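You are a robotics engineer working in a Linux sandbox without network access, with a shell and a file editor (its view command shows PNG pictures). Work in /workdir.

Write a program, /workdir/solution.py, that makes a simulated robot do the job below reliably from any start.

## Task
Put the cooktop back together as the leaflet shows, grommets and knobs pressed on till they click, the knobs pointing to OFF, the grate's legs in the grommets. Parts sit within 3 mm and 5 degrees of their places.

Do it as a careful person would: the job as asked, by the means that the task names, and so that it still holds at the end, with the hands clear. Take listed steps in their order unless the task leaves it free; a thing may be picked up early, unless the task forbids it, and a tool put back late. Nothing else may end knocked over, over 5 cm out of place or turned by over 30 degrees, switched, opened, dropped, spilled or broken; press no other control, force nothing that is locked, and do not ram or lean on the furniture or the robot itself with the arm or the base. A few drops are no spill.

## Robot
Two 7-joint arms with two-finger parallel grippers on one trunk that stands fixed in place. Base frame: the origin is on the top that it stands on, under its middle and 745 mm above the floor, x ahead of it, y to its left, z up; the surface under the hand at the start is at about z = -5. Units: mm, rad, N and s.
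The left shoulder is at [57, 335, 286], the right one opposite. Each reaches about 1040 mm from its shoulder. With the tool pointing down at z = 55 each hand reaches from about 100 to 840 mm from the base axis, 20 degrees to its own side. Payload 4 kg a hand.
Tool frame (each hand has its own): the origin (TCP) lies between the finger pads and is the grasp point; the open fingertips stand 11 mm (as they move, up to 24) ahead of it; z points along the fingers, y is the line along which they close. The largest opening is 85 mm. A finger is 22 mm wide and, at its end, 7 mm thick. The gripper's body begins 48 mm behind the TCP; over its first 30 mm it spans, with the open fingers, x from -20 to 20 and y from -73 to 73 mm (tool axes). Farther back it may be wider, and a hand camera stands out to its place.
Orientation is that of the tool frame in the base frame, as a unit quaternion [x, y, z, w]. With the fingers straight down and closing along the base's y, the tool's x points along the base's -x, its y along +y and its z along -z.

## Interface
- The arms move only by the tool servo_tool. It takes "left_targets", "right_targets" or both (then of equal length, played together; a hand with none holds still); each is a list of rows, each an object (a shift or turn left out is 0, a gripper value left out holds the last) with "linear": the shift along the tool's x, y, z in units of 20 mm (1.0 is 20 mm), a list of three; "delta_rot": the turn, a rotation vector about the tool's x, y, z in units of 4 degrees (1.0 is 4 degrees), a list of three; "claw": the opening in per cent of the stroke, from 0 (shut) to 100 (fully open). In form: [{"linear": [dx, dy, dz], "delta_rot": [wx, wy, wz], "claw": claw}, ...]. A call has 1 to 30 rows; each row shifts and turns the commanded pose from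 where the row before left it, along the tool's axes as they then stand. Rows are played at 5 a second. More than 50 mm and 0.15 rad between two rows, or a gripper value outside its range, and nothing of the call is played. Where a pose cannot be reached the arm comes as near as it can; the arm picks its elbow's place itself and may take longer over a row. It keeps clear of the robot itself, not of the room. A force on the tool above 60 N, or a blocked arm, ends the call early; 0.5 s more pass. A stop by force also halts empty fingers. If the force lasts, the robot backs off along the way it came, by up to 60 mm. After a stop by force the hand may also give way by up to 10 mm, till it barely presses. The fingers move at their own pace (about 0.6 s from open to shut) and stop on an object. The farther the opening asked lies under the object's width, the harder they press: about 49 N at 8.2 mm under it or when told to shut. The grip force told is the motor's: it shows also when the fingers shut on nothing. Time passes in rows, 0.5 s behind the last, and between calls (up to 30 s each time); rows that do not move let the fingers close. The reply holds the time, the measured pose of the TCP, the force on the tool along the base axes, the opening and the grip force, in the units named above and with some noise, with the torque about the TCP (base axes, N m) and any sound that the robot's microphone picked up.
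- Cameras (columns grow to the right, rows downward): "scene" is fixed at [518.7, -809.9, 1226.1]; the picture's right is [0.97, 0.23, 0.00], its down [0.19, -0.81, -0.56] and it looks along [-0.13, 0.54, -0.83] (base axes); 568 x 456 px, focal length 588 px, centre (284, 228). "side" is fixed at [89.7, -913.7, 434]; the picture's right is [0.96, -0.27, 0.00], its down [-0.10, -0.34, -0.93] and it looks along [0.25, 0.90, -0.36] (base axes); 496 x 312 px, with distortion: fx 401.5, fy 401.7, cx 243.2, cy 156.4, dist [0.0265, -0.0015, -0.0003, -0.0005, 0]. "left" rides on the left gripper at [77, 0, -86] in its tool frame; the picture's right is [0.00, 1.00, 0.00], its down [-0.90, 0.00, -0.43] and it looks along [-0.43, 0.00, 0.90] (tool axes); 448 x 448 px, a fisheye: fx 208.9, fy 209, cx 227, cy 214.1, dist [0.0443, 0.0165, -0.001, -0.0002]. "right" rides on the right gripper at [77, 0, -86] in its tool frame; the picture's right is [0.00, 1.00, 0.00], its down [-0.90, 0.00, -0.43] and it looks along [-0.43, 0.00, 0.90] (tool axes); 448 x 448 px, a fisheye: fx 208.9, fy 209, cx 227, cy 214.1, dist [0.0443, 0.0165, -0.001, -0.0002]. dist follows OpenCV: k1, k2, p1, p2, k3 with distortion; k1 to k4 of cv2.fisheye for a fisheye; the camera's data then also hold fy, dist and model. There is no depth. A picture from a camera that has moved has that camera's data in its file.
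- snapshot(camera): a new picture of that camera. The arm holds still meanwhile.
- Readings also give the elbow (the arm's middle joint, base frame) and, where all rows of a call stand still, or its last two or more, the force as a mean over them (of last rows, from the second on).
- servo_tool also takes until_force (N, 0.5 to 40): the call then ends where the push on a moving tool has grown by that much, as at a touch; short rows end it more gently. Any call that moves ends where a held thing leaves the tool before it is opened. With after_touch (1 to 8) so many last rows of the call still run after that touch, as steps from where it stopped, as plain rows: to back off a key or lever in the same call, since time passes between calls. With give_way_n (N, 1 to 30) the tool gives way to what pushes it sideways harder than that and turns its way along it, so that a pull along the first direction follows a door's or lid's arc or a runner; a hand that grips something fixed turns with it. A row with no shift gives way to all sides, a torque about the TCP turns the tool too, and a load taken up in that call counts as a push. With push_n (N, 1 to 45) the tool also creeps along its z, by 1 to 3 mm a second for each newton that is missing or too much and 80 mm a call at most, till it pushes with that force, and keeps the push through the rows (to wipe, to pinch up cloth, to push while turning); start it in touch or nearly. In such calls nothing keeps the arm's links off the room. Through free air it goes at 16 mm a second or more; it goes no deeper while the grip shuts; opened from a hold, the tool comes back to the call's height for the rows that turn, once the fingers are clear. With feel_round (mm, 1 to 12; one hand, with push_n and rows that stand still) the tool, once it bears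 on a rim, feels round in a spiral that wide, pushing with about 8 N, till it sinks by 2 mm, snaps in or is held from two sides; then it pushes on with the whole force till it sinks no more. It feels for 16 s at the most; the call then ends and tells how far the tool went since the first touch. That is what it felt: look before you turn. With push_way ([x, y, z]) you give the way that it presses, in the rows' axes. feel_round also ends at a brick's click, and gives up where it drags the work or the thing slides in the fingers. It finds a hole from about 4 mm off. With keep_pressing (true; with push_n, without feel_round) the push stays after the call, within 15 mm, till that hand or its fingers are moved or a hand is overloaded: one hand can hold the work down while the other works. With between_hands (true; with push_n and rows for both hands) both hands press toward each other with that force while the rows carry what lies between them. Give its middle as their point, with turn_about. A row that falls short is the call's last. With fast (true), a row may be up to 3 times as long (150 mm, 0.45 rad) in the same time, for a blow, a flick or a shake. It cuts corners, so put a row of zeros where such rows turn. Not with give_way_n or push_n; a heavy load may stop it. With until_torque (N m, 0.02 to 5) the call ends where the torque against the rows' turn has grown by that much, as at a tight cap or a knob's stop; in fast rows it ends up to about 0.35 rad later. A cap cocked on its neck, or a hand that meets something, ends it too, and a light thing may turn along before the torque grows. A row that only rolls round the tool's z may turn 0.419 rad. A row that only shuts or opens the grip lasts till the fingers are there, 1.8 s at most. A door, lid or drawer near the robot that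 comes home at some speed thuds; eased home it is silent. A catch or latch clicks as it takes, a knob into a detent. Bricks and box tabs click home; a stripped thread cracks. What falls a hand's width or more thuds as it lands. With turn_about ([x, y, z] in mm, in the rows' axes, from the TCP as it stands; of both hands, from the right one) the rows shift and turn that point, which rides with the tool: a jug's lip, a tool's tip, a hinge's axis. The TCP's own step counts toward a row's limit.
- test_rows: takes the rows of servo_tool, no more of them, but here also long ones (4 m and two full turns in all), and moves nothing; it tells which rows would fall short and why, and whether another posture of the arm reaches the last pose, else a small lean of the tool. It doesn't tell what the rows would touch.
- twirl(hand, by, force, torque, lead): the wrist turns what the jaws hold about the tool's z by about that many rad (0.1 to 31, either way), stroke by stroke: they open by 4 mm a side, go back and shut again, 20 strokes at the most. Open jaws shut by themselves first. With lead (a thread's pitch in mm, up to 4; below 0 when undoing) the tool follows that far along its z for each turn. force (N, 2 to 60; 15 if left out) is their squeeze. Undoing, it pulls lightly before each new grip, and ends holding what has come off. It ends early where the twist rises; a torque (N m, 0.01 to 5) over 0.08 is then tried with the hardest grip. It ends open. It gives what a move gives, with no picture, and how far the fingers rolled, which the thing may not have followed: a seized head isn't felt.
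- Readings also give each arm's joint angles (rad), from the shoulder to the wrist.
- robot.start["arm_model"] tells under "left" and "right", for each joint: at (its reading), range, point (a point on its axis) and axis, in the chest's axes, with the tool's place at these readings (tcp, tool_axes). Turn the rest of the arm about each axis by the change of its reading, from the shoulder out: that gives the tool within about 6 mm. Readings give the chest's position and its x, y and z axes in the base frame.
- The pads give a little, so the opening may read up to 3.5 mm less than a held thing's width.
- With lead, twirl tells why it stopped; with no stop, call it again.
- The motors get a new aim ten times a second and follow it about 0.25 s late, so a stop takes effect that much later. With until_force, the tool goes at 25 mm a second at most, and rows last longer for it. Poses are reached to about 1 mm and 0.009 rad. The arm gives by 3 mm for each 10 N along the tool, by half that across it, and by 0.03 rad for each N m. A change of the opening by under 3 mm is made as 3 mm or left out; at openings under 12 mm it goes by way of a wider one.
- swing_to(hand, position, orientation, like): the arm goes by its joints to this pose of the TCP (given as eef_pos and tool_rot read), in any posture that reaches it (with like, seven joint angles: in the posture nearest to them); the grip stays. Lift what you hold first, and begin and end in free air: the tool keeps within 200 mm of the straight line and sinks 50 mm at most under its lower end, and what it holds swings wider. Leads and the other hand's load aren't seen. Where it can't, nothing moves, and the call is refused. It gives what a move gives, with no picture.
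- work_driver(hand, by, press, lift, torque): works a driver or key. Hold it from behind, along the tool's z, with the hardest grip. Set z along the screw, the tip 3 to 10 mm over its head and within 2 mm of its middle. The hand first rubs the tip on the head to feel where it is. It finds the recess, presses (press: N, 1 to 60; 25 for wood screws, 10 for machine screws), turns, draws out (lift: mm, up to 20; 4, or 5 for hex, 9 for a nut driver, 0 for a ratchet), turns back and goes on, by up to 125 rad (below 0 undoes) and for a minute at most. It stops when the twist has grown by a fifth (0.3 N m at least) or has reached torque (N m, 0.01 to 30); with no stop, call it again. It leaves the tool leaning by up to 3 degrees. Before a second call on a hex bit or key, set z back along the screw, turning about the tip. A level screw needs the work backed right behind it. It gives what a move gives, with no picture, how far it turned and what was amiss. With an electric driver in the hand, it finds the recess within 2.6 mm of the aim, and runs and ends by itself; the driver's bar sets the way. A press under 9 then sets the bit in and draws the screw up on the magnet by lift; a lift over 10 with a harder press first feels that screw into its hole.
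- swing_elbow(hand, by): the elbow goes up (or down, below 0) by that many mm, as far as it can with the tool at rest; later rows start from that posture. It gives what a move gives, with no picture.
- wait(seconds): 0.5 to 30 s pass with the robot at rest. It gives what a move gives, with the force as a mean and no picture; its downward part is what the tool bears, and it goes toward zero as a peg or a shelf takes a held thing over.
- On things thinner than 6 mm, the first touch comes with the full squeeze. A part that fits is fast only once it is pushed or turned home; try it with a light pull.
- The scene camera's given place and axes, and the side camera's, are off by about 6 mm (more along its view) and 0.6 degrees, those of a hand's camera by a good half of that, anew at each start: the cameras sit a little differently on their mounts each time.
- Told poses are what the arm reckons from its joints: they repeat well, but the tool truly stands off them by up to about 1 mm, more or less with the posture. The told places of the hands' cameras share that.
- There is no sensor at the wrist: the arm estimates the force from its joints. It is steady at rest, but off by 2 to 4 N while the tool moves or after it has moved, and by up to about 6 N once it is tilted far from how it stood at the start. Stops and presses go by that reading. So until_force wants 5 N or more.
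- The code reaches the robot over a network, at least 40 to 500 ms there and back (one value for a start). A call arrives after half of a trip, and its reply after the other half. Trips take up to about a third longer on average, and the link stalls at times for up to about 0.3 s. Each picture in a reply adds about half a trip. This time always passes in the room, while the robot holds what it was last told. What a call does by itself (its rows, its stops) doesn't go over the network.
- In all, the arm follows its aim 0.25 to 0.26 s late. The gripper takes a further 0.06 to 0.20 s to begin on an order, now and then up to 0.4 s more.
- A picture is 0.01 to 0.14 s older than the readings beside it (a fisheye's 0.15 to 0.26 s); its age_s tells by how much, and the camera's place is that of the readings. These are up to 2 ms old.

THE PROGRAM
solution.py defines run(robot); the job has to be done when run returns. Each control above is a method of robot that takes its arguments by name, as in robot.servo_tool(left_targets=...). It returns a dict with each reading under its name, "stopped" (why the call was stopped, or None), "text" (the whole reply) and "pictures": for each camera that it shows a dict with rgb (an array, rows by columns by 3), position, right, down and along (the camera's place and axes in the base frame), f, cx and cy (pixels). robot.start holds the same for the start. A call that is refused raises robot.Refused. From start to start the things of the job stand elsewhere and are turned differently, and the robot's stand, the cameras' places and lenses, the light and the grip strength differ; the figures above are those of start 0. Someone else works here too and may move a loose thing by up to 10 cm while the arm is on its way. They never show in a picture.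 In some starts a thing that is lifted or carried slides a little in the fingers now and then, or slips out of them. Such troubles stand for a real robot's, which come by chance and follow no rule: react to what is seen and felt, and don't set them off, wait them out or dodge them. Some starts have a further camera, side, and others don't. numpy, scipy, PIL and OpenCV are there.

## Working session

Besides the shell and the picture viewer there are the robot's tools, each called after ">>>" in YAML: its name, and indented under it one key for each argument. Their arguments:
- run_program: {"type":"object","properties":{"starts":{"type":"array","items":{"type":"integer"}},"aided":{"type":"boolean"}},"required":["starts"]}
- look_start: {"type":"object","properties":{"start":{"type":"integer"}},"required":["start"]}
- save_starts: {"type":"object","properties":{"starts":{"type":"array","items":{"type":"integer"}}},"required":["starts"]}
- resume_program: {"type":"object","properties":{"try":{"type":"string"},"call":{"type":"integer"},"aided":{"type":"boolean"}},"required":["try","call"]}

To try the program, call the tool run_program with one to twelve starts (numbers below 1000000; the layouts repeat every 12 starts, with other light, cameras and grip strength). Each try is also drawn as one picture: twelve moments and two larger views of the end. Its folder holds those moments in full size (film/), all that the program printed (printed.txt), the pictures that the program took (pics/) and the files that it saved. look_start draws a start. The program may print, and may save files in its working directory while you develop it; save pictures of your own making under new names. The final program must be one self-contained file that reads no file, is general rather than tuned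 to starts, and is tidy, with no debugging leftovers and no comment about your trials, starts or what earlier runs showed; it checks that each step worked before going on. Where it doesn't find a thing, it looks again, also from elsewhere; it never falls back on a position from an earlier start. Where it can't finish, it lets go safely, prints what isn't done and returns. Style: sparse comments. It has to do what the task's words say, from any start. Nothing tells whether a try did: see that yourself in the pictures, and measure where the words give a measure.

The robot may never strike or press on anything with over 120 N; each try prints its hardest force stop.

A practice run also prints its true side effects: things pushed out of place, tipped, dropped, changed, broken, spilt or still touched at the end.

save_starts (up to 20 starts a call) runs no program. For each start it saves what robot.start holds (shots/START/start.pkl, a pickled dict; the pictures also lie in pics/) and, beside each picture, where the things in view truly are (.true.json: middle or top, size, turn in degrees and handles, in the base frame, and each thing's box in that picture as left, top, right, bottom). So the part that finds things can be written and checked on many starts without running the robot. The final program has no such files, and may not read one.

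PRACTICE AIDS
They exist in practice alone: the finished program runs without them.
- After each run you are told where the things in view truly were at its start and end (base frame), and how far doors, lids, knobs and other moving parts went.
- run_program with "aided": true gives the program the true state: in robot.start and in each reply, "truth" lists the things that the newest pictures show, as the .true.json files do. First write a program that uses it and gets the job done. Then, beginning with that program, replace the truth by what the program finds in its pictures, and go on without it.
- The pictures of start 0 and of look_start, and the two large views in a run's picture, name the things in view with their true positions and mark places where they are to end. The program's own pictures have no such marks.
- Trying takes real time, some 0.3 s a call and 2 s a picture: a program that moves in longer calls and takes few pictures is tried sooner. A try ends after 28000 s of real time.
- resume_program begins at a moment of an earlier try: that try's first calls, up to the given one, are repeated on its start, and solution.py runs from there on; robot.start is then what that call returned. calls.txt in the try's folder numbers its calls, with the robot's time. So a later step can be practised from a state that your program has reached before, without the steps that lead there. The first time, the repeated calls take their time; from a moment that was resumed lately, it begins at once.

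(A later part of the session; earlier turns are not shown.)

```bash
cd /workdir && ls -la . src dev runs && cat src/a_geometry.py src/b_parts.py
```

```text
.:
total 64
drwxr-xr-x  9 agent agent  4096 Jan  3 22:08 .
drwxr-xr-x 22 root  root   4096 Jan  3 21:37 ..
drwxr-xr-x  2 agent agent  4096 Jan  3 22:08 dev
drwxr-xr-x  2 agent agent  4096 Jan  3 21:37 pics
drwxr-xr-x  9 agent agent  4096 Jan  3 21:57 runs
drwxr-xr-x 22 agent agent  4096 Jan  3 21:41 shots
-rw-r--r--  1 agent agent 27318 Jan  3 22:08 solution.py
drwxr-xr-x  2 agent agent  4096 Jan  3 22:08 src
drwxr-xr-x  3 agent agent  4096 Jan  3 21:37 start0
drwxr-xr-x  2 agent agent  4096 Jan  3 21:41 view

dev:
total 84
drwxr-xr-x 2 agent agent  4096 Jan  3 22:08 .
drwxr-xr-x 9 agent agent  4096 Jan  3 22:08 ..
-rw-r--r-- 1 agent agent  1890 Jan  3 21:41 base0.py
-rw-r--r-- 1 agent agent  2748 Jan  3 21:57 calib_test.py
-rw-r--r-- 1 agent agent  1575 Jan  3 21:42 cam.py
-rw-r--r-- 1 agent agent  1079 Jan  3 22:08 collect.py
-rw-r--r-- 1 agent agent  4071 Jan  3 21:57 exp1.py
-rw-r--r-- 1 agent agent  1021 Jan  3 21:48 kin0.py
-rw-r--r-- 1 agent agent  1868 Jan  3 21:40 layouts.py
-rw-r--r-- 1 agent agent   595 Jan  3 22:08 rec.py
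-rw-r--r-- 1 agent agent   901 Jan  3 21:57 t.py
-rw-r--r-- 1 agent agent 28908 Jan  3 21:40 truths.txt
-rw-r--r-- 1 agent agent   296 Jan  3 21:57 x_left.npy
-rw-r--r-- 1 agent agent   296 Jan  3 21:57 x_right.npy

runs:
total 36
drwxr-xr-x 9 agent agent 4096 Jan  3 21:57 .
drwxr-xr-x 9 agent agent 4096 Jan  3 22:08 ..
drwxr-xr-x 3 agent agent 4096 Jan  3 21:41 003_start11
drwxr-xr-x 4 agent agent 4096 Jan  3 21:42 004_start0
drwxr-xr-x 4 agent agent 4096 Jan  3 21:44 005_start0
drwxr-xr-x 4 agent agent 4096 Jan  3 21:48 006_start6
drwxr-xr-x 4 agent agent 4096 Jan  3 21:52 007_start6
drwxr-xr-x 4 agent agent 4096 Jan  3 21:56 008_start12
drwxr-xr-x 4 agent agent 4096 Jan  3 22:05 009_start12

src:
total 40
drwxr-xr-x 2 agent agent 4096 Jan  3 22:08 .
drwxr-xr-x 9 agent agent 4096 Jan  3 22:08 ..
-rw-r--r-- 1 agent agent 6348 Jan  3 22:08 a_geometry.py
-rw-r--r-- 1 agent agent 3836 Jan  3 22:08 b_parts.py
-rw-r--r-- 1 agent agent 8582 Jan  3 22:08 c_vision.py
-rw-r--r-- 1 agent agent 6878 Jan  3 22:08 e_arm.py
"""Reassembles a two-burner gas cooktop with two arms. Units: mm, rad, N."""
import heapq
import itertools
from dataclasses import dataclass

import cv2
import numpy as np
from numpy.linalg import inv, norm
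from scipy.spatial.transform import Rotation

PI = np.pi
DEG = PI / 180
X, Y, Z = np.eye(3)


# ---------------------------------------------------------------- geometry

def unit(v):
    return v / (norm(v, axis=-1, keepdims=True) + 1e-12)


def frame(place=(0, 0, 0), turn=(0, 0, 0)):
    pose = np.eye(4)
    pose[:3, :3] = cv2.Rodrigues(np.array(turn, float))[0]
    pose[:3, 3] = place
    return pose


def frame_from(place, y, z):
    pose = frame(place)
    pose[:3, :3] = np.column_stack([np.cross(y, z), y, z])
    return pose


def apply(pose, points):
    return np.asarray(points, float) @ pose[:3, :3].T + pose[:3, 3]


def turn_of(pose):
    return Rotation.from_matrix(pose[:3, :3]).as_rotvec()


def tilt_of(pose):
    return np.arccos(np.clip(pose[2, 2], -1, 1))


def raised(pose, by):
    return frame(by * Z) @ pose


def gap(a, b):
    return norm(a[:3, 3] - b[:3, 3])


def circle(count):
    return np.arange(count) * 2 * PI / count


def pointing_down(place, yaw, lean=0.0):
    return frame(place, yaw * Z) @ frame(turn=(PI - lean) * Y)


class Solid:
    """A union of boxes and cylinders."""

    def __init__(self, poses=(), halves=(), rounds=()):
        self.poses = np.reshape(poses, (-1, 4, 4))
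        self.halves = np.reshape(halves, (-1, 3)).astype(float)
        self.rounds = np.array(rounds, bool)

    def __add__(self, other):
        return Solid(np.r_[self.poses, other.poses], np.r_[self.halves, other.halves],
                     np.r_[self.rounds, other.rounds])

    def at(self, pose):
        return Solid(pose @ self.poses, self.halves, self.rounds)

    def grown(self, by):
        return Solid(self.poses, self.halves + by, self.rounds)

    def clearance(self, balls, enough=40.0):
        """Least distance to balls given as rows of x, y, z, radius."""
        offsets = balls[:, :3] - self.poses[:, None, :3, 3]
        bounds = norm(self.halves, axis=1)[:, None] + balls[:, 3] + enough
        k, n = np.nonzero(np.einsum('kni,kni->kn', offsets, offsets) < bounds ** 2)
        local = np.abs(np.einsum('kji,kj->ki', self.poses[k, :3, :3], offsets[k, n]))
        rounds = self.rounds[k]
        local[rounds, 0] = np.hypot(local[rounds, 0], local[rounds, 1])
        local[rounds, 1] = 0
        out = local - self.halves[k]
        distance = norm(np.maximum(out, 0), axis=1) + np.minimum(out.max(1), 0)
        return (distance - balls[n, 3]).min(initial=enough)

    def covers(self, eye, points, in_front=False):
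        """Which of the sight lines from the eye through the points meet the solid."""
        rays = unit(points - eye)
        middles = self.poses[:, :3, 3] - eye
        reach = (middles ** 2).sum(1) - (self.halves ** 2).sum(1)
        k, n = np.nonzero((middles @ rays.T) ** 2 > reach[:, None])
        o = np.einsum('kji,kj->ki', self.poses[:, :3, :3], -middles)[k]
        v = np.einsum('kji,kj->ki', self.poses[k, :3, :3], rays[n]) + 1e-12
        half = self.halves[k] * np.sign(v)
        enter, leave = ((-half - o) / v).max(1), ((half - o) / v).min(1)
        a, b = (v[:, :2] ** 2).sum(1), (o * v)[:, :2].sum(1)
        root = np.sqrt(np.maximum(b * b - a * ((o[:, :2] ** 2).sum(1) - half[:, 0] ** 2), 0))
        enter = np.where(self.rounds[k], np.maximum(enter, (-b - root) / a), enter)
        leave = np.where(self.rounds[k], np.minimum(leave, (-b + root) / a), leave)
        met = (enter < leave) & (leave > 0)
        if in_front:
            met &= enter < norm(points[n] - eye, axis=1)
        return np.bincount(n[met], minlength=len(points)) > 0

    def edges(self, pitch, eye=np.zeros(3)):
        """Points and tangents on all edges, and on the flanks of cylinders as the eye sees them."""
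        points, tangents = [], []
        for pose, half, is_round in zip(self.poses, self.halves, self.rounds):
            if is_round:
                a = circle(int(max(12, 2 * PI * half[0] / pitch)))
                for z in {-half[2], half[2]}:
                    points.append(apply(pose, np.c_[np.cos(a), np.sin(a), 0 * a] * half + z * Z))
                    tangents.append(np.c_[-np.sin(a), np.cos(a), 0 * a] @ pose[:3, :3].T)
                e = (eye - pose[:3, 3]) @ pose[:3, :3]
                spread = np.arccos(min(1, half[0] / (np.hypot(e[0], e[1]) + 1e-9)))
                flanks = np.arctan2(e[1], e[0]) + np.array([-spread, spread])
                lines = [(half * (np.cos(f), np.sin(f), 0), 2) for f in flanks]
            else:
                lines = [(half * np.roll((0, s, t), i), i) for i in range(3)
                         for s in (-1, 1) for t in (-1, 1)]
            for middle, i in lines:
                count = int(round(2 * half[i] / pitch))
                steps = ((np.arange(count) + 0.5) * 2 / max(count, 1) - 1) * half[i]
                points.append(apply(pose, middle) + steps[:, None] * pose[:3, i])
                tangents.append(np.tile(pose[:3, i], (count, 1)))
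        return np.vstack(points), np.vstack(tangents)

    def outline(self, eye, pitch):
        """Points on the silhouette and their outward directions."""
        points, tangents = self.edges(pitch, eye)
        out = unit(np.cross(points - eye, tangents))
        probes = np.vstack([points + out * s for s in (0.12, -0.12, 2.0, -2.0)])
        ahead, behind, far_ahead, far_behind = self.covers(eye, probes).reshape(4, -1)
        keep = (behind & ~ahead & ~far_ahead) | (ahead & ~behind & ~far_behind)
        return points[keep], np.where(ahead[:, None], -out, out)[keep]


def union(solids):
    return sum(solids, Solid())


def box(middle, size, turn=(0, 0, 0)):
    return Solid(frame(middle, turn), np.divide(size, 2), [False])


def drum(radius, low, high, at=(0, 0)):
    return Solid(frame((*at, (low + high) / 2)), (radius, radius, (high - low) / 2), [True])


def rod(a, b, radius):
    a, b = np.array(a, float), np.array(b, float)
    axis = unit(b - a)
    across = unit(np.cross(axis, np.eye(3)[np.abs(axis).argmin()]))
    return Solid(frame_from((a + b) / 2, across, axis), (radius, radius, norm(b - a) / 2), [True])


def as_balls(points, radius):
    return np.c_[points, np.full(len(points), radius)]


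# ---------------------------------------------------------------- the cooktop and its parts
# The cooktop's frame lies on its plate between the burners, with y away from the knobs.
# A part's frame lies under its middle, with z up as it is mounted.

PLATE_HEIGHT = 45.0
CORNERS = [(x, y) for y in (72.5, -72.5) for x in (-155, 155)]
BURNERS = [(-85, 0), (85, 0)]
SPINDLES = [(-85, -112.7), (85, -112.7)]
OFF_MARKS = np.array([(-85, -88, 0), (85, -88, 0)])
WELLS = union(drum(55, 0, 0, at) for at in BURNERS)
OPENINGS = WELLS + union(drum(5.25, 0, 0, at) for at in CORNERS)
HOB_CASE = box((0, -25, -PLATE_HEIGHT / 2), (360, 235, PLATE_HEIGHT))
HOB = (HOB_CASE + union(drum(15, 0, 11, at) for at in BURNERS)
       + union(drum(3, 0, 13, at) for at in SPINDLES))

# The leaflet's frame lies in the middle of its lower edge, with x toward the wall.
LEAFLET_SLOPE = frame(turn=-54 * DEG * Y)
LEAFLET_SHEET = box((164, 0, 0), (328, 420, 0)).at(LEAFLET_SLOPE)
LEAFLET = box((164, 0, -80), (328, 420, 160)).at(LEAFLET_SLOPE)
BLOCK = box((0, 0, 6.5), (175, 40, 13))

BAR_HEIGHT = 42.0
POINTER = box((0, 10, 27), (3.6, 13, 0))


def grate_shape():
    bars = [((0, -72.5), (0, 72.5)), ((-62, 0), (62, 0))]
    for s in (-1, 1):
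        bars += [((-155, 72.5 * s), (155, 72.5 * s)), ((155 * s, -72.5), (155 * s, 72.5)),
                 ((155 * s, 0), (108 * s, 0))]
        bars += [((x, 72.5 * s), (x, 23 * s)) for x, _ in BURNERS]
    return (union(rod((*a, BAR_HEIGHT), (*b, BAR_HEIGHT), 3) for a, b in bars)
            + union(drum(3, 0, 44, at) for at in CORNERS))


@dataclass(eq=False)
class Kind:
    name: str
    shape: Solid
    radius: float
    height: float
    width: float          # between the jaws
    band: tuple           # heights between which the jaws take it
    lowest: float         # the fingertips stay above this height
    entry: float          # how far above its seat it first meets its counterpart
    turns: int = 24       # how many ways round it fits
    tone: str = 'dark'
    clicks: bool = False
    squeeze: float = 0.0  # the opening asked for while holding it


GROMMET = Kind('grommet', drum(4.6, 0, 7) + drum(9, 7, 18), 9, 18, 18, (9, 18), 4.5, 7,
               clicks=True, squeeze=14)
RING = Kind('drip ring', drum(45, 0, 3) + drum(49, 3, 6) + drum(52, 6, 20), 52, 20, 2.5,
            (11, 20), 8, 21)
LARGE_CROWN = Kind('large crown', drum(9.7, 0, 11) + drum(27, 11, 26), 27, 26, 54, (13, 26), 6, 12,
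                   tone='grey')
SMALL_CROWN = Kind('small crown', drum(7.5, 0, 11) + drum(20, 11, 26), 20, 26, 40, (13, 26), 6, 12,
                   tone='grey')
LARGE_CAP = Kind('large cap', drum(21, 0, 6) + drum(29, 6, 12) + drum(20, 12, 13.5), 29, 14, 58,
                 (4.5, 12), 1, 6)
SMALL_CAP = Kind('small cap', drum(14, 0, 6) + drum(22, 6, 12) + drum(15, 12, 13.5), 22, 14, 44,
                 (4.5, 12), 1, 6)
GRATE = Kind('grate', grate_shape(), 175, 45, 6, (31, 45), 24, 9, turns=2)
KNOB = Kind('knob', drum(17, 0, 7) + drum(16.2, 7, 14) + box((0, 0, 20.5), (12, 31, 13)), 17, 27,
            12, (16, 27), 15.5, 12, turns=1, clicks=True)

# The leaflet's steps in their order: each part and its seat on the cooktop.
STEPS = ([(GROMMET, (*at, -7)) for at in CORNERS]
         + [(RING, (*at, -9.5)) for at in BURNERS]
         + [(LARGE_CROWN, (*BURNERS[0], -1)), (SMALL_CROWN, (*BURNERS[1], -1))]
         + [(LARGE_CAP, (*BURNERS[0], 19)), (SMALL_CAP, (*BURNERS[1], 19))]
         + [(GRATE, (0, 0, 2))]
         + [(KNOB, (*at, 1)) for at in SPINDLES])


@dataclass(eq=False)
class Part:
    kind: Kind
    pose: np.ndarray

    @property
    def solid(self):
        return self.kind.shape.at(self.pose)

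    @property
    def middle(self):
        return apply(self.pose, self.kind.height / 2 * Z)


class Setback(Exception):
    """A step did not work this time."""
```

```bash
cd /workdir && cat src/c_vision.py src/e_arm.py
```

```text
# ---------------------------------------------------------------- the hand

CAMERA = np.array([77.0, 0.0, -86.0])
FULL_OPENING = 85.0


def fingertip(opening):
    """How far the fingertips stand ahead of the TCP."""
    return np.sqrt(57.15 ** 2 - (opening / 2 - 4.9) ** 2) - 33.2


def finger_shape(opening):
    """What the hand hides from its own camera, in the tool frame."""
    tip, y = fingertip(opening), opening / 2
    shape = box((0, 0, -68), (44, 150, 40))
    for s in (-1, 1):
        shape += box((0, s * (y + 3.3), tip - 20), (22, 7, 40))
        shape += box((0, s * (y + 7), tip - 28), (22, 13, 43))
        shape += box((0, s * (y + 14), tip - 58), (38, 34, 38))
        shape += box((0, s * (y / 2 + 28), tip / 2 - 58), (38, 58, 28))
    return shape


def hand_balls(opening):
    """Balls that enclose the fingers, the gripper, its cameras and the wrist."""
    tip, y = fingertip(opening), opening / 2
    side = [(x, y + 3.3, tip - 3.2, 3.5) for x in (-8, 0, 8)]
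    side += [(x, y + 6.3, tip - back, 8) for x in (-5, 5) for back in (13, 23, 33, 43)]
    side += [(x, y + 14, tip - 54, 17) for x in (-7, 7)]
    side += [(0, y / 2 + 36, -50, 22), (0, 57, -72, 25), (0, 20, -70, 29), (56, 24, -163, 40)]
    middle = [(82, 0, -100, 31), (55, 0, -113, 20), (0, 0, -309, 62)]
    middle += [(0, 0, z, 52) for z in (-112, -155, -200, -250)]
    return np.vstack([side, np.multiply(side, (1, -1, 1, 1)), middle])


# ---------------------------------------------------------------- pictures

def sample(image, pixels):
    pixels = np.atleast_2d(pixels).astype(np.float32)
    flat = pixels.ndim == 2
    values = cv2.remap(image, pixels[:, None] if flat else pixels, None, cv2.INTER_CUBIC,
                       borderMode=cv2.BORDER_REPLICATE)
    return values[:, 0] if flat else values


class View:
    """A picture of a hand camera. Its mount holds the camera's shift, turn and centre errors."""

    def __init__(self, picture, mount, robot_shape):
        self.picture, self.mount, self.robot_shape = picture, mount, robot_shape
        self.told = frame_from(picture['position'], picture['down'], picture['along'])
        self.rgb = picture['rgb'].astype(np.float32)
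        light = self.rgb @ np.float32([0.45, 0.4, 0.15])
        light /= np.percentile(light[40:230, 70:380], 65) + 1
        soft = cv2.GaussianBlur(self.rgb, (0, 0), 0.7) + 12
        self.warmth = np.log(soft[..., 0] / soft[..., 2])
        # Each of these rises from a thing of that tone to its surroundings.
        self.tones = {'dark': light, 'bright': -light, 'grey': 2 * self.warmth}

    @property
    def eye(self):
        return apply(self.told, self.mount[:3])

    def project(self, points, mount=None):
        mount = self.mount if mount is None else mount
        camera, lens = self.told @ frame(mount[:3], mount[3:6]), self.picture
        local = (points - camera[:3, 3]) @ camera[:3, :3]
        off_axis = np.hypot(local[..., 0], local[..., 1]) + 1e-9
        angle = np.arctan2(off_axis, local[..., 2])
        scale = angle * np.polyval([*lens['dist'][::-1], 1], np.minimum(angle ** 2, 3)) / off_axis
        return (local[..., :2] * scale[..., None] * (lens['f'], lens['fy'])
                + (lens['cx'], lens['cy']) + mount[6:])

    def shows(self, points, screens=Solid()):
        pixels = self.project(points)
        seen = ((pixels > 4) & (pixels < np.subtract(self.rgb.shape[1::-1], 5))).all(1)
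        seen &= unit(points - self.eye) @ self.told[:3, 2] > np.cos(1.02)
        seen[seen] = ~(self.robot_shape + screens).covers(self.eye, points[seen], in_front=True)
        return seen

    def find_edges(self, points, outward, tone, reach):
        """The edge next to each outline point: its pixel, its normal and its strength."""
        pixels = self.project(points)
        tangents = self.project(points + 0.1 * np.cross(unit(points - self.eye), outward)) - pixels
        normals = unit(tangents[:, ::-1] * (1, -1))
        steps = np.arange(-reach - 1, reach + 1.01, 0.5)
        profiles = sample(self.tones[tone], pixels[:, None] + normals[:, None] * steps[:, None])
        slopes = cv2.GaussianBlur(np.gradient(profiles, 0.5, axis=1), (5, 1), 0.9)
        rows = np.arange(len(points))
        best = (slopes * np.exp(-0.5 * (steps / reach) ** 2))[:, 1:-1].argmax(1) + 1
        before, peak, after = (slopes[rows, best + i] for i in (-1, 0, 1))
        bend = np.minimum(before - 2 * peak + after, -1e-6)
        offsets = steps[best] + np.clip((before - after) / (4 * bend), -0.5, 0.5)
        return pixels + normals * offsets[:, None], normals, np.clip(peak / 0.04 - 0.75, 0, 1)


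class Match:
    """The outline of a shape, paired with the edges near it in one view."""

    def __init__(self, view, shape, tone, pose, reach, clutter):
        eye = apply(inv(pose), view.eye)
        points, outward = shape.outline(eye, np.clip(shape.halves.max() / 12, 1.5, 8))
        placed = apply(pose, points)
        seen = view.shows(placed) & ~clutter.covers(view.eye, placed)
        self.view, self.points, self.share = view, points[seen], seen.sum() / max(len(seen), 1)
        self.pixels, self.normals, self.strength = np.zeros((0, 2)), np.zeros((0, 2)), np.zeros(0)
        if seen.any():
            self.pixels, self.normals, self.strength = view.find_edges(
                placed[seen], outward[seen] @ pose[:3, :3].T, tone, reach)
            # Blur moves an edge toward its darker side.
            self.pixels += self.normals * {'dark': 0.4, 'bright': -0.4, 'grey': 0}[tone]

    def errors(self, pose, mount=None):
        pixels = self.view.project(apply(pose, self.points), mount)
        return ((pixels - self.pixels) * self.normals).sum(1)


def robust_step(errors, spread, weights, scale, drift=0.0):
    """The change of parameters that cancels most errors; spread is each one's expected size."""
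    now = errors(0 * spread)
    slopes = np.column_stack([(errors(step * 0.01) - now) * 100 for step in np.diag(spread)])
    change = np.zeros(len(spread))
    for width in (3 * scale, 1.5 * scale, scale, scale):
        weighted = slopes.T * weights / (1 + ((now + slopes @ change) / width) ** 2) ** 2
        change = -np.linalg.solve(weighted @ slopes + 0.5 * np.eye(len(spread)),
                                  weighted @ now + 0.5 * drift / spread)
    return change * spread


@dataclass
class Fit:
    pose: np.ndarray
    score: float  # share of the visible outline that lies on an edge
    seen: float   # how many whole outlines were visible


FLAT = np.array([8, 8, 1e-3, 1e-6, 1e-6, 0.2])
LEVEL = np.array([8, 8, 3, 1e-6, 1e-6, 0.2])
FREE = np.array([5, 5, 4, 0.2, 0.2, 0.2])


def fit(layers, pose, views, freedom=FLAT, reaches=(6, 4, 2, 2), clutter=Solid(), pivot=None):
    """Moves layers of (shape, tone) until their outlines lie on the edges in the views."""
    def matched(reach):
        found = [Match(view, shape, tone, pose, reach, clutter)
                 for view in views for shape, tone in layers]
        return found, np.concatenate([m.strength for m in found])

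    def moved(change):
        return pivot @ frame(change[:3], change[3:]) @ inv(pivot) @ pose

    def errors(change):
        trial = moved(change)
        return np.concatenate([m.errors(trial) for m in matches])

    if pivot is None:
        pivot = frame(apply(pose, layers[0][0].poses[:, :3, 3].mean(0)))
    for reach in reaches:
        matches, strength = matched(reach)
        pose = moved(robust_step(errors, freedom, strength, reach / 2))
    matches, strength = matched(2)
    on_edge = strength * np.exp(-errors(np.zeros(6)) ** 2 / 1.5)
    return Fit(pose, on_edge.sum() / max(len(on_edge), 8),
               sum(m.share for m in matches[::len(layers)]))


def calibrate(views, hob):
    """Corrects the mount of the views' camera on the bare cooktop and returns the cooktop's pose."""
    def moved(change):
        return hob @ frame(change[8:11], change[11] * Z)

    def errors(change):
        return np.concatenate([m.errors(moved(change), mount + change[:8])
                               for m in matches]) + change[12]

    mount = views[0].mount
    spread = np.array([3, 3, 3, 0.006, 0.006, 0.006, 1.5, 1.5, 10, 10, 10, 0.1, 0.3])
    for reach in (10, 8, 5, 3, 2, 2):
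        matches = [Match(view, OPENINGS, 'dark', hob, reach, Solid()) for view in views]
        strength = np.concatenate([m.strength for m in matches])
        step = robust_step(errors, spread, strength, reach / 2.5, np.r_[mount, np.zeros(5)])
        mount += step[:8]
        hob = moved(step)
    return hob


# ---------------------------------------------------------------- the arms

UPPER_ARM, FOREARM, WRIST_TO_TCP = 420.8, 314.3, 309.5
SWIVELS = np.array([0, -0.35, 0.35, -0.7, 0.7])
POSTURE_LOW = np.array([-2.4, -0.6, -1.0, 0.4, -2.0, -1.9, -2.85])
POSTURE_HIGH = np.array([2.4, 1.7, 1.0, 2.47, 2.0, 1.9, 2.85])
TRUNK = (drum(54, -10, 50) + drum(36, 50, 90) + box((-24, 0, 103), (176, 64, 40))
         + rod((0, 0, 110), (-165, 0, 730), 20))
STILL = {'linear': [0, 0, 0]}


def turns_about(axis, angles):
    angles = np.asarray(angles)
    matrices = Rotation.from_rotvec(angles.reshape(-1, 1) * axis).as_matrix()
    return matrices.reshape(angles.shape + (3, 3))


class Arm:
    """One arm: its readings, its kinematics and its elementary moves."""

    def __init__(self, robot, side):
        self.robot, self.side = robot, side
        self.sign = 1 if side == 'left' else -1
        # A posture is the joint angles with these signs, so that both arms share one model.
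        self.joint_signs = np.array([-self.sign, 1, self.sign, 1, self.sign, 1, self.sign])
        foot = robot.start['arm_model'][side]['point'][0]
        self.shoulder = np.add(robot.start['chest position'], (foot[0], foot[1], 0))
        self.mount = np.zeros(8)
        self.load = None
        self.sounds = ''
        self.read(robot.start)
        self.aim = self.pose

    def read(self, reply):
        self.pose = frame(reply[f'{self.side}_eef_pos'],
                          Rotation.from_quat(reply[f'{self.side}_tool_rot']).as_rotvec())
        self.posture = self.joint_signs * reply[f'{self.side}_joint angles']
        self.opening = reply[f'{self.side}_gripper_width']
        self.grip_force = reply[f'{self.side}_finger_force']
        self.force = np.array(reply[f'{self.side}_ft_force'])
        self.sounds += str(reply.get('heard') or '')
        self.stopped = reply.get('stopped')

    def chain(self, posture):
        """The elbow, the wrist and the tool's pose in a posture."""
        pose, joints = frame(self.shoulder), []
        lengths = (0, 0, 0, UPPER_ARM, 0, FOREARM, WRIST_TO_TCP)
        for i, (length, angle) in enumerate(zip(lengths, posture)):
            pose = pose @ frame(length * Z, angle * (Y if i % 2 else Z))
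            joints.append(pose[:3, 3])
        return joints[3], joints[5], pose @ frame(turn=PI * Z)

    def solve(self, poses, near):
        """The best posture for each tool pose and its cost, which is infinite out of reach."""
        poses = np.reshape(poses, (-1, 1, 4, 4))
        wrist = poses[..., :3, 3] - WRIST_TO_TCP * poses[..., :3, 2] - self.shoulder
        bend = np.arccos(np.clip(((wrist ** 2).sum(-1) - UPPER_ARM ** 2 - FOREARM ** 2)
                                 / (2 * UPPER_ARM * FOREARM), -1, 1))
        bend, swivel = np.broadcast_arrays(bend, SWIVELS)
        ahead, aside = FOREARM * np.sin(bend) * (np.cos(swivel), np.sin(swivel))
        out = np.sqrt(np.maximum((wrist[..., :2] ** 2).sum(-1) - aside ** 2, 0))
        heading = np.arctan2(wrist[..., 1], wrist[..., 0]) - np.arctan2(aside, out)
        lean = (np.arctan2(out, wrist[..., 2])
                - np.arctan2(ahead, UPPER_ARM + FOREARM * np.cos(bend)))
        forearm = (turns_about(Z, heading) @ turns_about(Y, lean)
                   @ turns_about(Z, swivel) @ turns_about(Y, bend))
        rest = forearm.swapaxes(-1, -2) @ poses[..., :3, :3] * (-1, -1, 1)
        options = np.concatenate([np.stack(
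            [heading, np.where(out > 0, lean, PI), swivel, bend,
             np.arctan2(s * rest[..., 1, 2], s * rest[..., 0, 2]),
             s * np.arccos(np.clip(rest[..., 2, 2], -1, 1)),
             np.arctan2(s * rest[..., 2, 1], -s * rest[..., 2, 0])], -1) for s in (1, -1)], 1)
        travel = np.abs(options - near)
        cost = 0.2 * travel.max(-1) + 0.05 * travel.sum(-1) + 0.3 * np.abs(options[..., 2])
        cost += np.sin(options[..., 4]) ** 2 * np.exp(-(options[..., 5] / 0.35) ** 2)
        cost[((options < POSTURE_LOW) | (options > POSTURE_HIGH)).any(-1)] = np.inf
        return options[np.arange(len(options)), cost.argmin(1)], cost.min(1)

    def column(self, elbow):
        foot = self.shoulder[:2]
        return (drum(48, 0, self.shoulder[2] + 45, foot) + box((*foot, -5), (112, 112, 10))
                + box((foot[0] - 45, foot[1], 50), (40, 56, 100)) + rod(self.shoulder, elbow, 50))

    def shape(self, with_hand=True):
        elbow, wrist, _ = self.chain(self.posture)
        shape = self.column(elbow) + rod(elbow, wrist, 50)
        if with_hand:
            shape += (drum(55, -360, -190) + box((25, 0, -83), (150, 150, 214))).at(self.pose)
        return shape

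    def play(self, rows, **options):
        self.read(self.robot.servo_tool(**{f'{self.side}_targets': rows}, **options))
        if self.stopped or 'push_n' in options or gap(self.aim, self.pose) > 3:
            self.aim = self.pose

    def slide(self, goal, step=20.0, **options):
        """Moves the tool in a straight line and tells whether it got there."""
        change = inv(self.aim) @ goal
        shift, turn = change[:3, 3], turn_of(change)
        count = int(np.clip(np.ceil(max(norm(shift) / step, norm(turn) / 0.08)), 1, 30))
        rows = [{'linear': (shift @ frame(turn=turn * i / count)[:3, :3] / count / 20).tolist(),
                 'delta_rot': np.round(turn / count / (4 * DEG), 6).tolist()} for i in range(count)]
        self.aim = goal
        self.play(rows, **options)
        return not self.stopped and gap(self.pose, goal) < 3

    def shift(self, by, step=20.0, **options):
        return self.slide(frame(by) @ self.aim, step, **options)

    def centre_on(self, goal, point, tolerance):
        """Takes out the sideways error of a point that rides with the tool."""
        for _ in range(5):
            error = (apply(goal, point) - apply(self.pose, point)) * (1, 1, 0)
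            if np.abs(error).max() <= tolerance:
                return
            self.shift(np.where(np.abs(error) > tolerance, error, 0))

    def push_down(self, force, rows=6, **options):
        self.play([STILL] * rows, push_n=force, push_way=(-self.pose[2, :3]).tolist(), **options)

    def set_opening(self, opening):
        self.play([{'claw': float(np.clip(100 * opening / FULL_OPENING, 0, 100))}])

    def swing(self, posture):
        goal = self.chain(posture)[2]
        try:
            self.read(self.robot.swing_to(
                hand=self.side, position=goal[:3, 3].tolist(),
                orientation=Rotation.from_matrix(goal[:3, :3]).as_quat().tolist(),
                like=(posture * self.joint_signs).tolist()))
        except self.robot.Refused as refusal:
            raise Setback(f'the {self.side} arm refused a swing: {refusal}') from None
        arrived = not self.stopped and gap(self.pose, goal) < 3
        self.aim = goal if arrived else self.pose
        return arrived
```

```bash
cd /workdir && cat dev/collect.py dev/rec.py dev/cam.py dev/layouts.py
```

```text
def run(robot):
    arms=[Arm(robot,'left'),Arm(robot,'right')]
    c=[t for t in robot.start['truth'] if t['name']=='cooktop'][0]['centre']
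    for a in arms: a.shift((0,0,340-a.pose[2,3]),40)
    def look(a,eye,lean=0,yaws=circle(24),snap=True):
        P=[pointing_down(eye,y,lean)@frame(-CAMERA) for y in yaws]
        P=[p for p in P if (p[:3,3]-300*p[:3,2])[0]<600]
        q,cost=a.solve(P,a.posture)
        if not np.isfinite(cost.min()): print('none',eye); return
        ok=a.swing(q[cost.argmin()])
        if not ok: print('short',eye)
        if snap: robot.wait(seconds=.5); robot.snapshot(camera=a.side)
    L,R=arms
    look(L,(200,580,430),snap=False)
    for e in [(480,-150),(480,-420),(190,-460),(190,-150)]: look(R,(*e,420))
    for y,l in [(80,-20),(170,20),(260,0)]: look(R,(c[0],c[1],280),l*DEG,[y*DEG])
    look(R,(300,-300,430),snap=False);look(R,(200,-540,430),snap=False)
    for e in [(200,620),(500,620),(480,360),(220,360),(190,100),(480,100)]: look(L,(*e,420))
    for y,l in [(-80,-20),(-170,20),(-260,0)]: look(L,(c[0],c[1],280),l*DEG,[y*DEG])


_run = run
def run(robot):
    import pickle
    class Rec:
        def __init__(s): s.start=robot.start; s.Refused=robot.Refused; s.last=robot.start; s.log=[]
        def __getattr__(s,n):
            def f(**k):
                r=getattr(robot,n)(**k)
                if n=='snapshot': s.log.append((k['camera'],r['pictures'][k['camera']],{a:b for a,b in s.last.items() if a!='pictures'},r.get('truth')))
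                elif 'clock' in r: s.last=r
                return r
            return f
    r=Rec()
    try: _run(r)
    finally: pickle.dump((robot.start,r.log),open('rec.pkl','wb'))
import numpy as np, cv2, json, glob
def load(p):
    d=json.load(open(p.replace('.png','.json')))
    d={k:(np.array(v) if isinstance(v,list) else v) for k,v in d.items()}
    d['rgb']=cv2.imread(p)[...,::-1].copy(); return d
def project(c,P):
    P=np.asarray(P,float)-c['position']
    x,y,z=P@c['right'],P@c['down'],P@c['along']
    if c.get('model')=='fisheye':
        r=np.hypot(x,y)+1e-9; t=np.arctan2(r,z); k=c['dist']; t2=t*t
        d=t*(1+t2*(k[0]+t2*(k[1]+t2*(k[2]+t2*k[3]))))
        return np.stack([c['cx']+c['f']*d*x/r,c['cy']+c['fy']*d*y/r],-1)
    return np.stack([c['cx']+c['f']*x/z,c['cy']+c['f']*y/z],-1)
def plane(c,o,u,v,w,h,s):
    a,b=np.meshgrid((np.arange(int(w/s))+.5)*s-w/2,(np.arange(int(h/s))+.5)*s-h/2)
    m=project(c,np.array(o)+a[...,None]*np.array(u)+b[...,None]*np.array(v)).astype(np.float32)
    return cv2.remap(c['rgb'],m[...,0],m[...,1],cv2.INTER_CUBIC)
def top(c,o,w,h,s): return plane(c,o,[0,-1,0],[-1,0,0],w,h,s)
def facing(c,o,w,h,s):
    d=np.array(o)-c['position']; d/=np.linalg.norm(d); u=np.cross(d,[0,0,1.]); u/=np.linalg.norm(u); v=np.cross(d,u)
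    return plane(c,o,u,v,w,h,s)
def grid(ims,n,path='/workdir/view/a.png'):
    h=max(i.shape[0] for i in ims);w=max(i.shape[1] for i in ims)
    ims=[np.dstack([i]*3) if i.ndim==2 else i for i in ims]
    ims=[np.pad(i,((0,h-i.shape[0]),(0,w-i.shape[1]),(0,0))) for i in ims]
    while len(ims)%n: ims.append(ims[0]*0)
    cv2.imwrite(path,np.vstack([np.hstack(ims[i:i+n]) for i in range(0,len(ims),n)])[...,::-1])
def gam(i,g=0.55): return (255*(i/255.)**g).astype(np.uint8)
import json,pickle,cv2,numpy as np,os
def truth(i):
    seen={}
    for c in ['scene','left','right','side']:
        p=f'/workdir/shots/{i}/pics/000_{c}.true.json'
        if os.path.exists(p):
            for t in json.load(open(p))['things']:
                seen[(t['name'],tuple(t['centre']))]=t
    return list(seen.values())
if __name__=='__main__':
    tiles=[]
    for i in range(12):
        im=np.full((330,520,3),255,np.uint8)
        P=lambda x,y:(int((900-y)/3),int((850-x)/3))
        s=pickle.load(open(f'shots/{i}/start.pkl','rb'))
        T=truth(i)
        for t in T:
            c=t['centre'];a=np.radians(t['yaw']);u=np.array([np.cos(a),np.sin(a)]);v=np.array([-u[1],u[0]])
            col={'gas knob':(0,0,255),'grate grommet':(0,150,0)}.get(t['name'],(255,0,0) if 'crown' in t['name'] else (0,0,0))
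            if t['size'][0]>150 or t['size'][1]>150:
                sx,sy=t['size'][:2]
                pts=[P(*(np.array(c[:2])+u*sx/2*p+v*sy/2*q)) for p,q in [(1,1),(1,-1),(-1,-1),(-1,1)]]
                cv2.polylines(im,[np.array(pts)],True,col)
            else: cv2.circle(im,P(*c[:2]),int(t['size'][0]/6),col,1)
        for p in [(0,0),(60,330),(60,-330)]: cv2.circle(im,P(*p),16,(150,150,150),-1)
        for h in ['left','right']: cv2.drawMarker(im,P(*s[h+'_eef_pos'][:2]),(200,0,200))
        cv2.putText(im,str(i),(5,20),0,.7,(0,0,0)); cv2.rectangle(im,(0,0),(519,329),(0,0,0))
        tiles.append(im)
        print(i,len(T),[(t['name'][:7],t['centre'],t['yaw']) for t in T if t['name'] in('cooktop','pan grate','leaflet')], {(t['name'],t['tilt'],t['foot_top_z'][0]) for t in T if t['tilt'] or t['foot_top_z'][0]!=T[0]['foot_top_z'][0]}, s['arm_model']['left']['point'][0], s['pictures']['left']['f'],s['pictures']['left']['rgb'].shape)
    cv2.imwrite('view/layouts.png',np.vstack([np.hstack(tiles[3*k:3*k+3]) for k in range(4)]))
```

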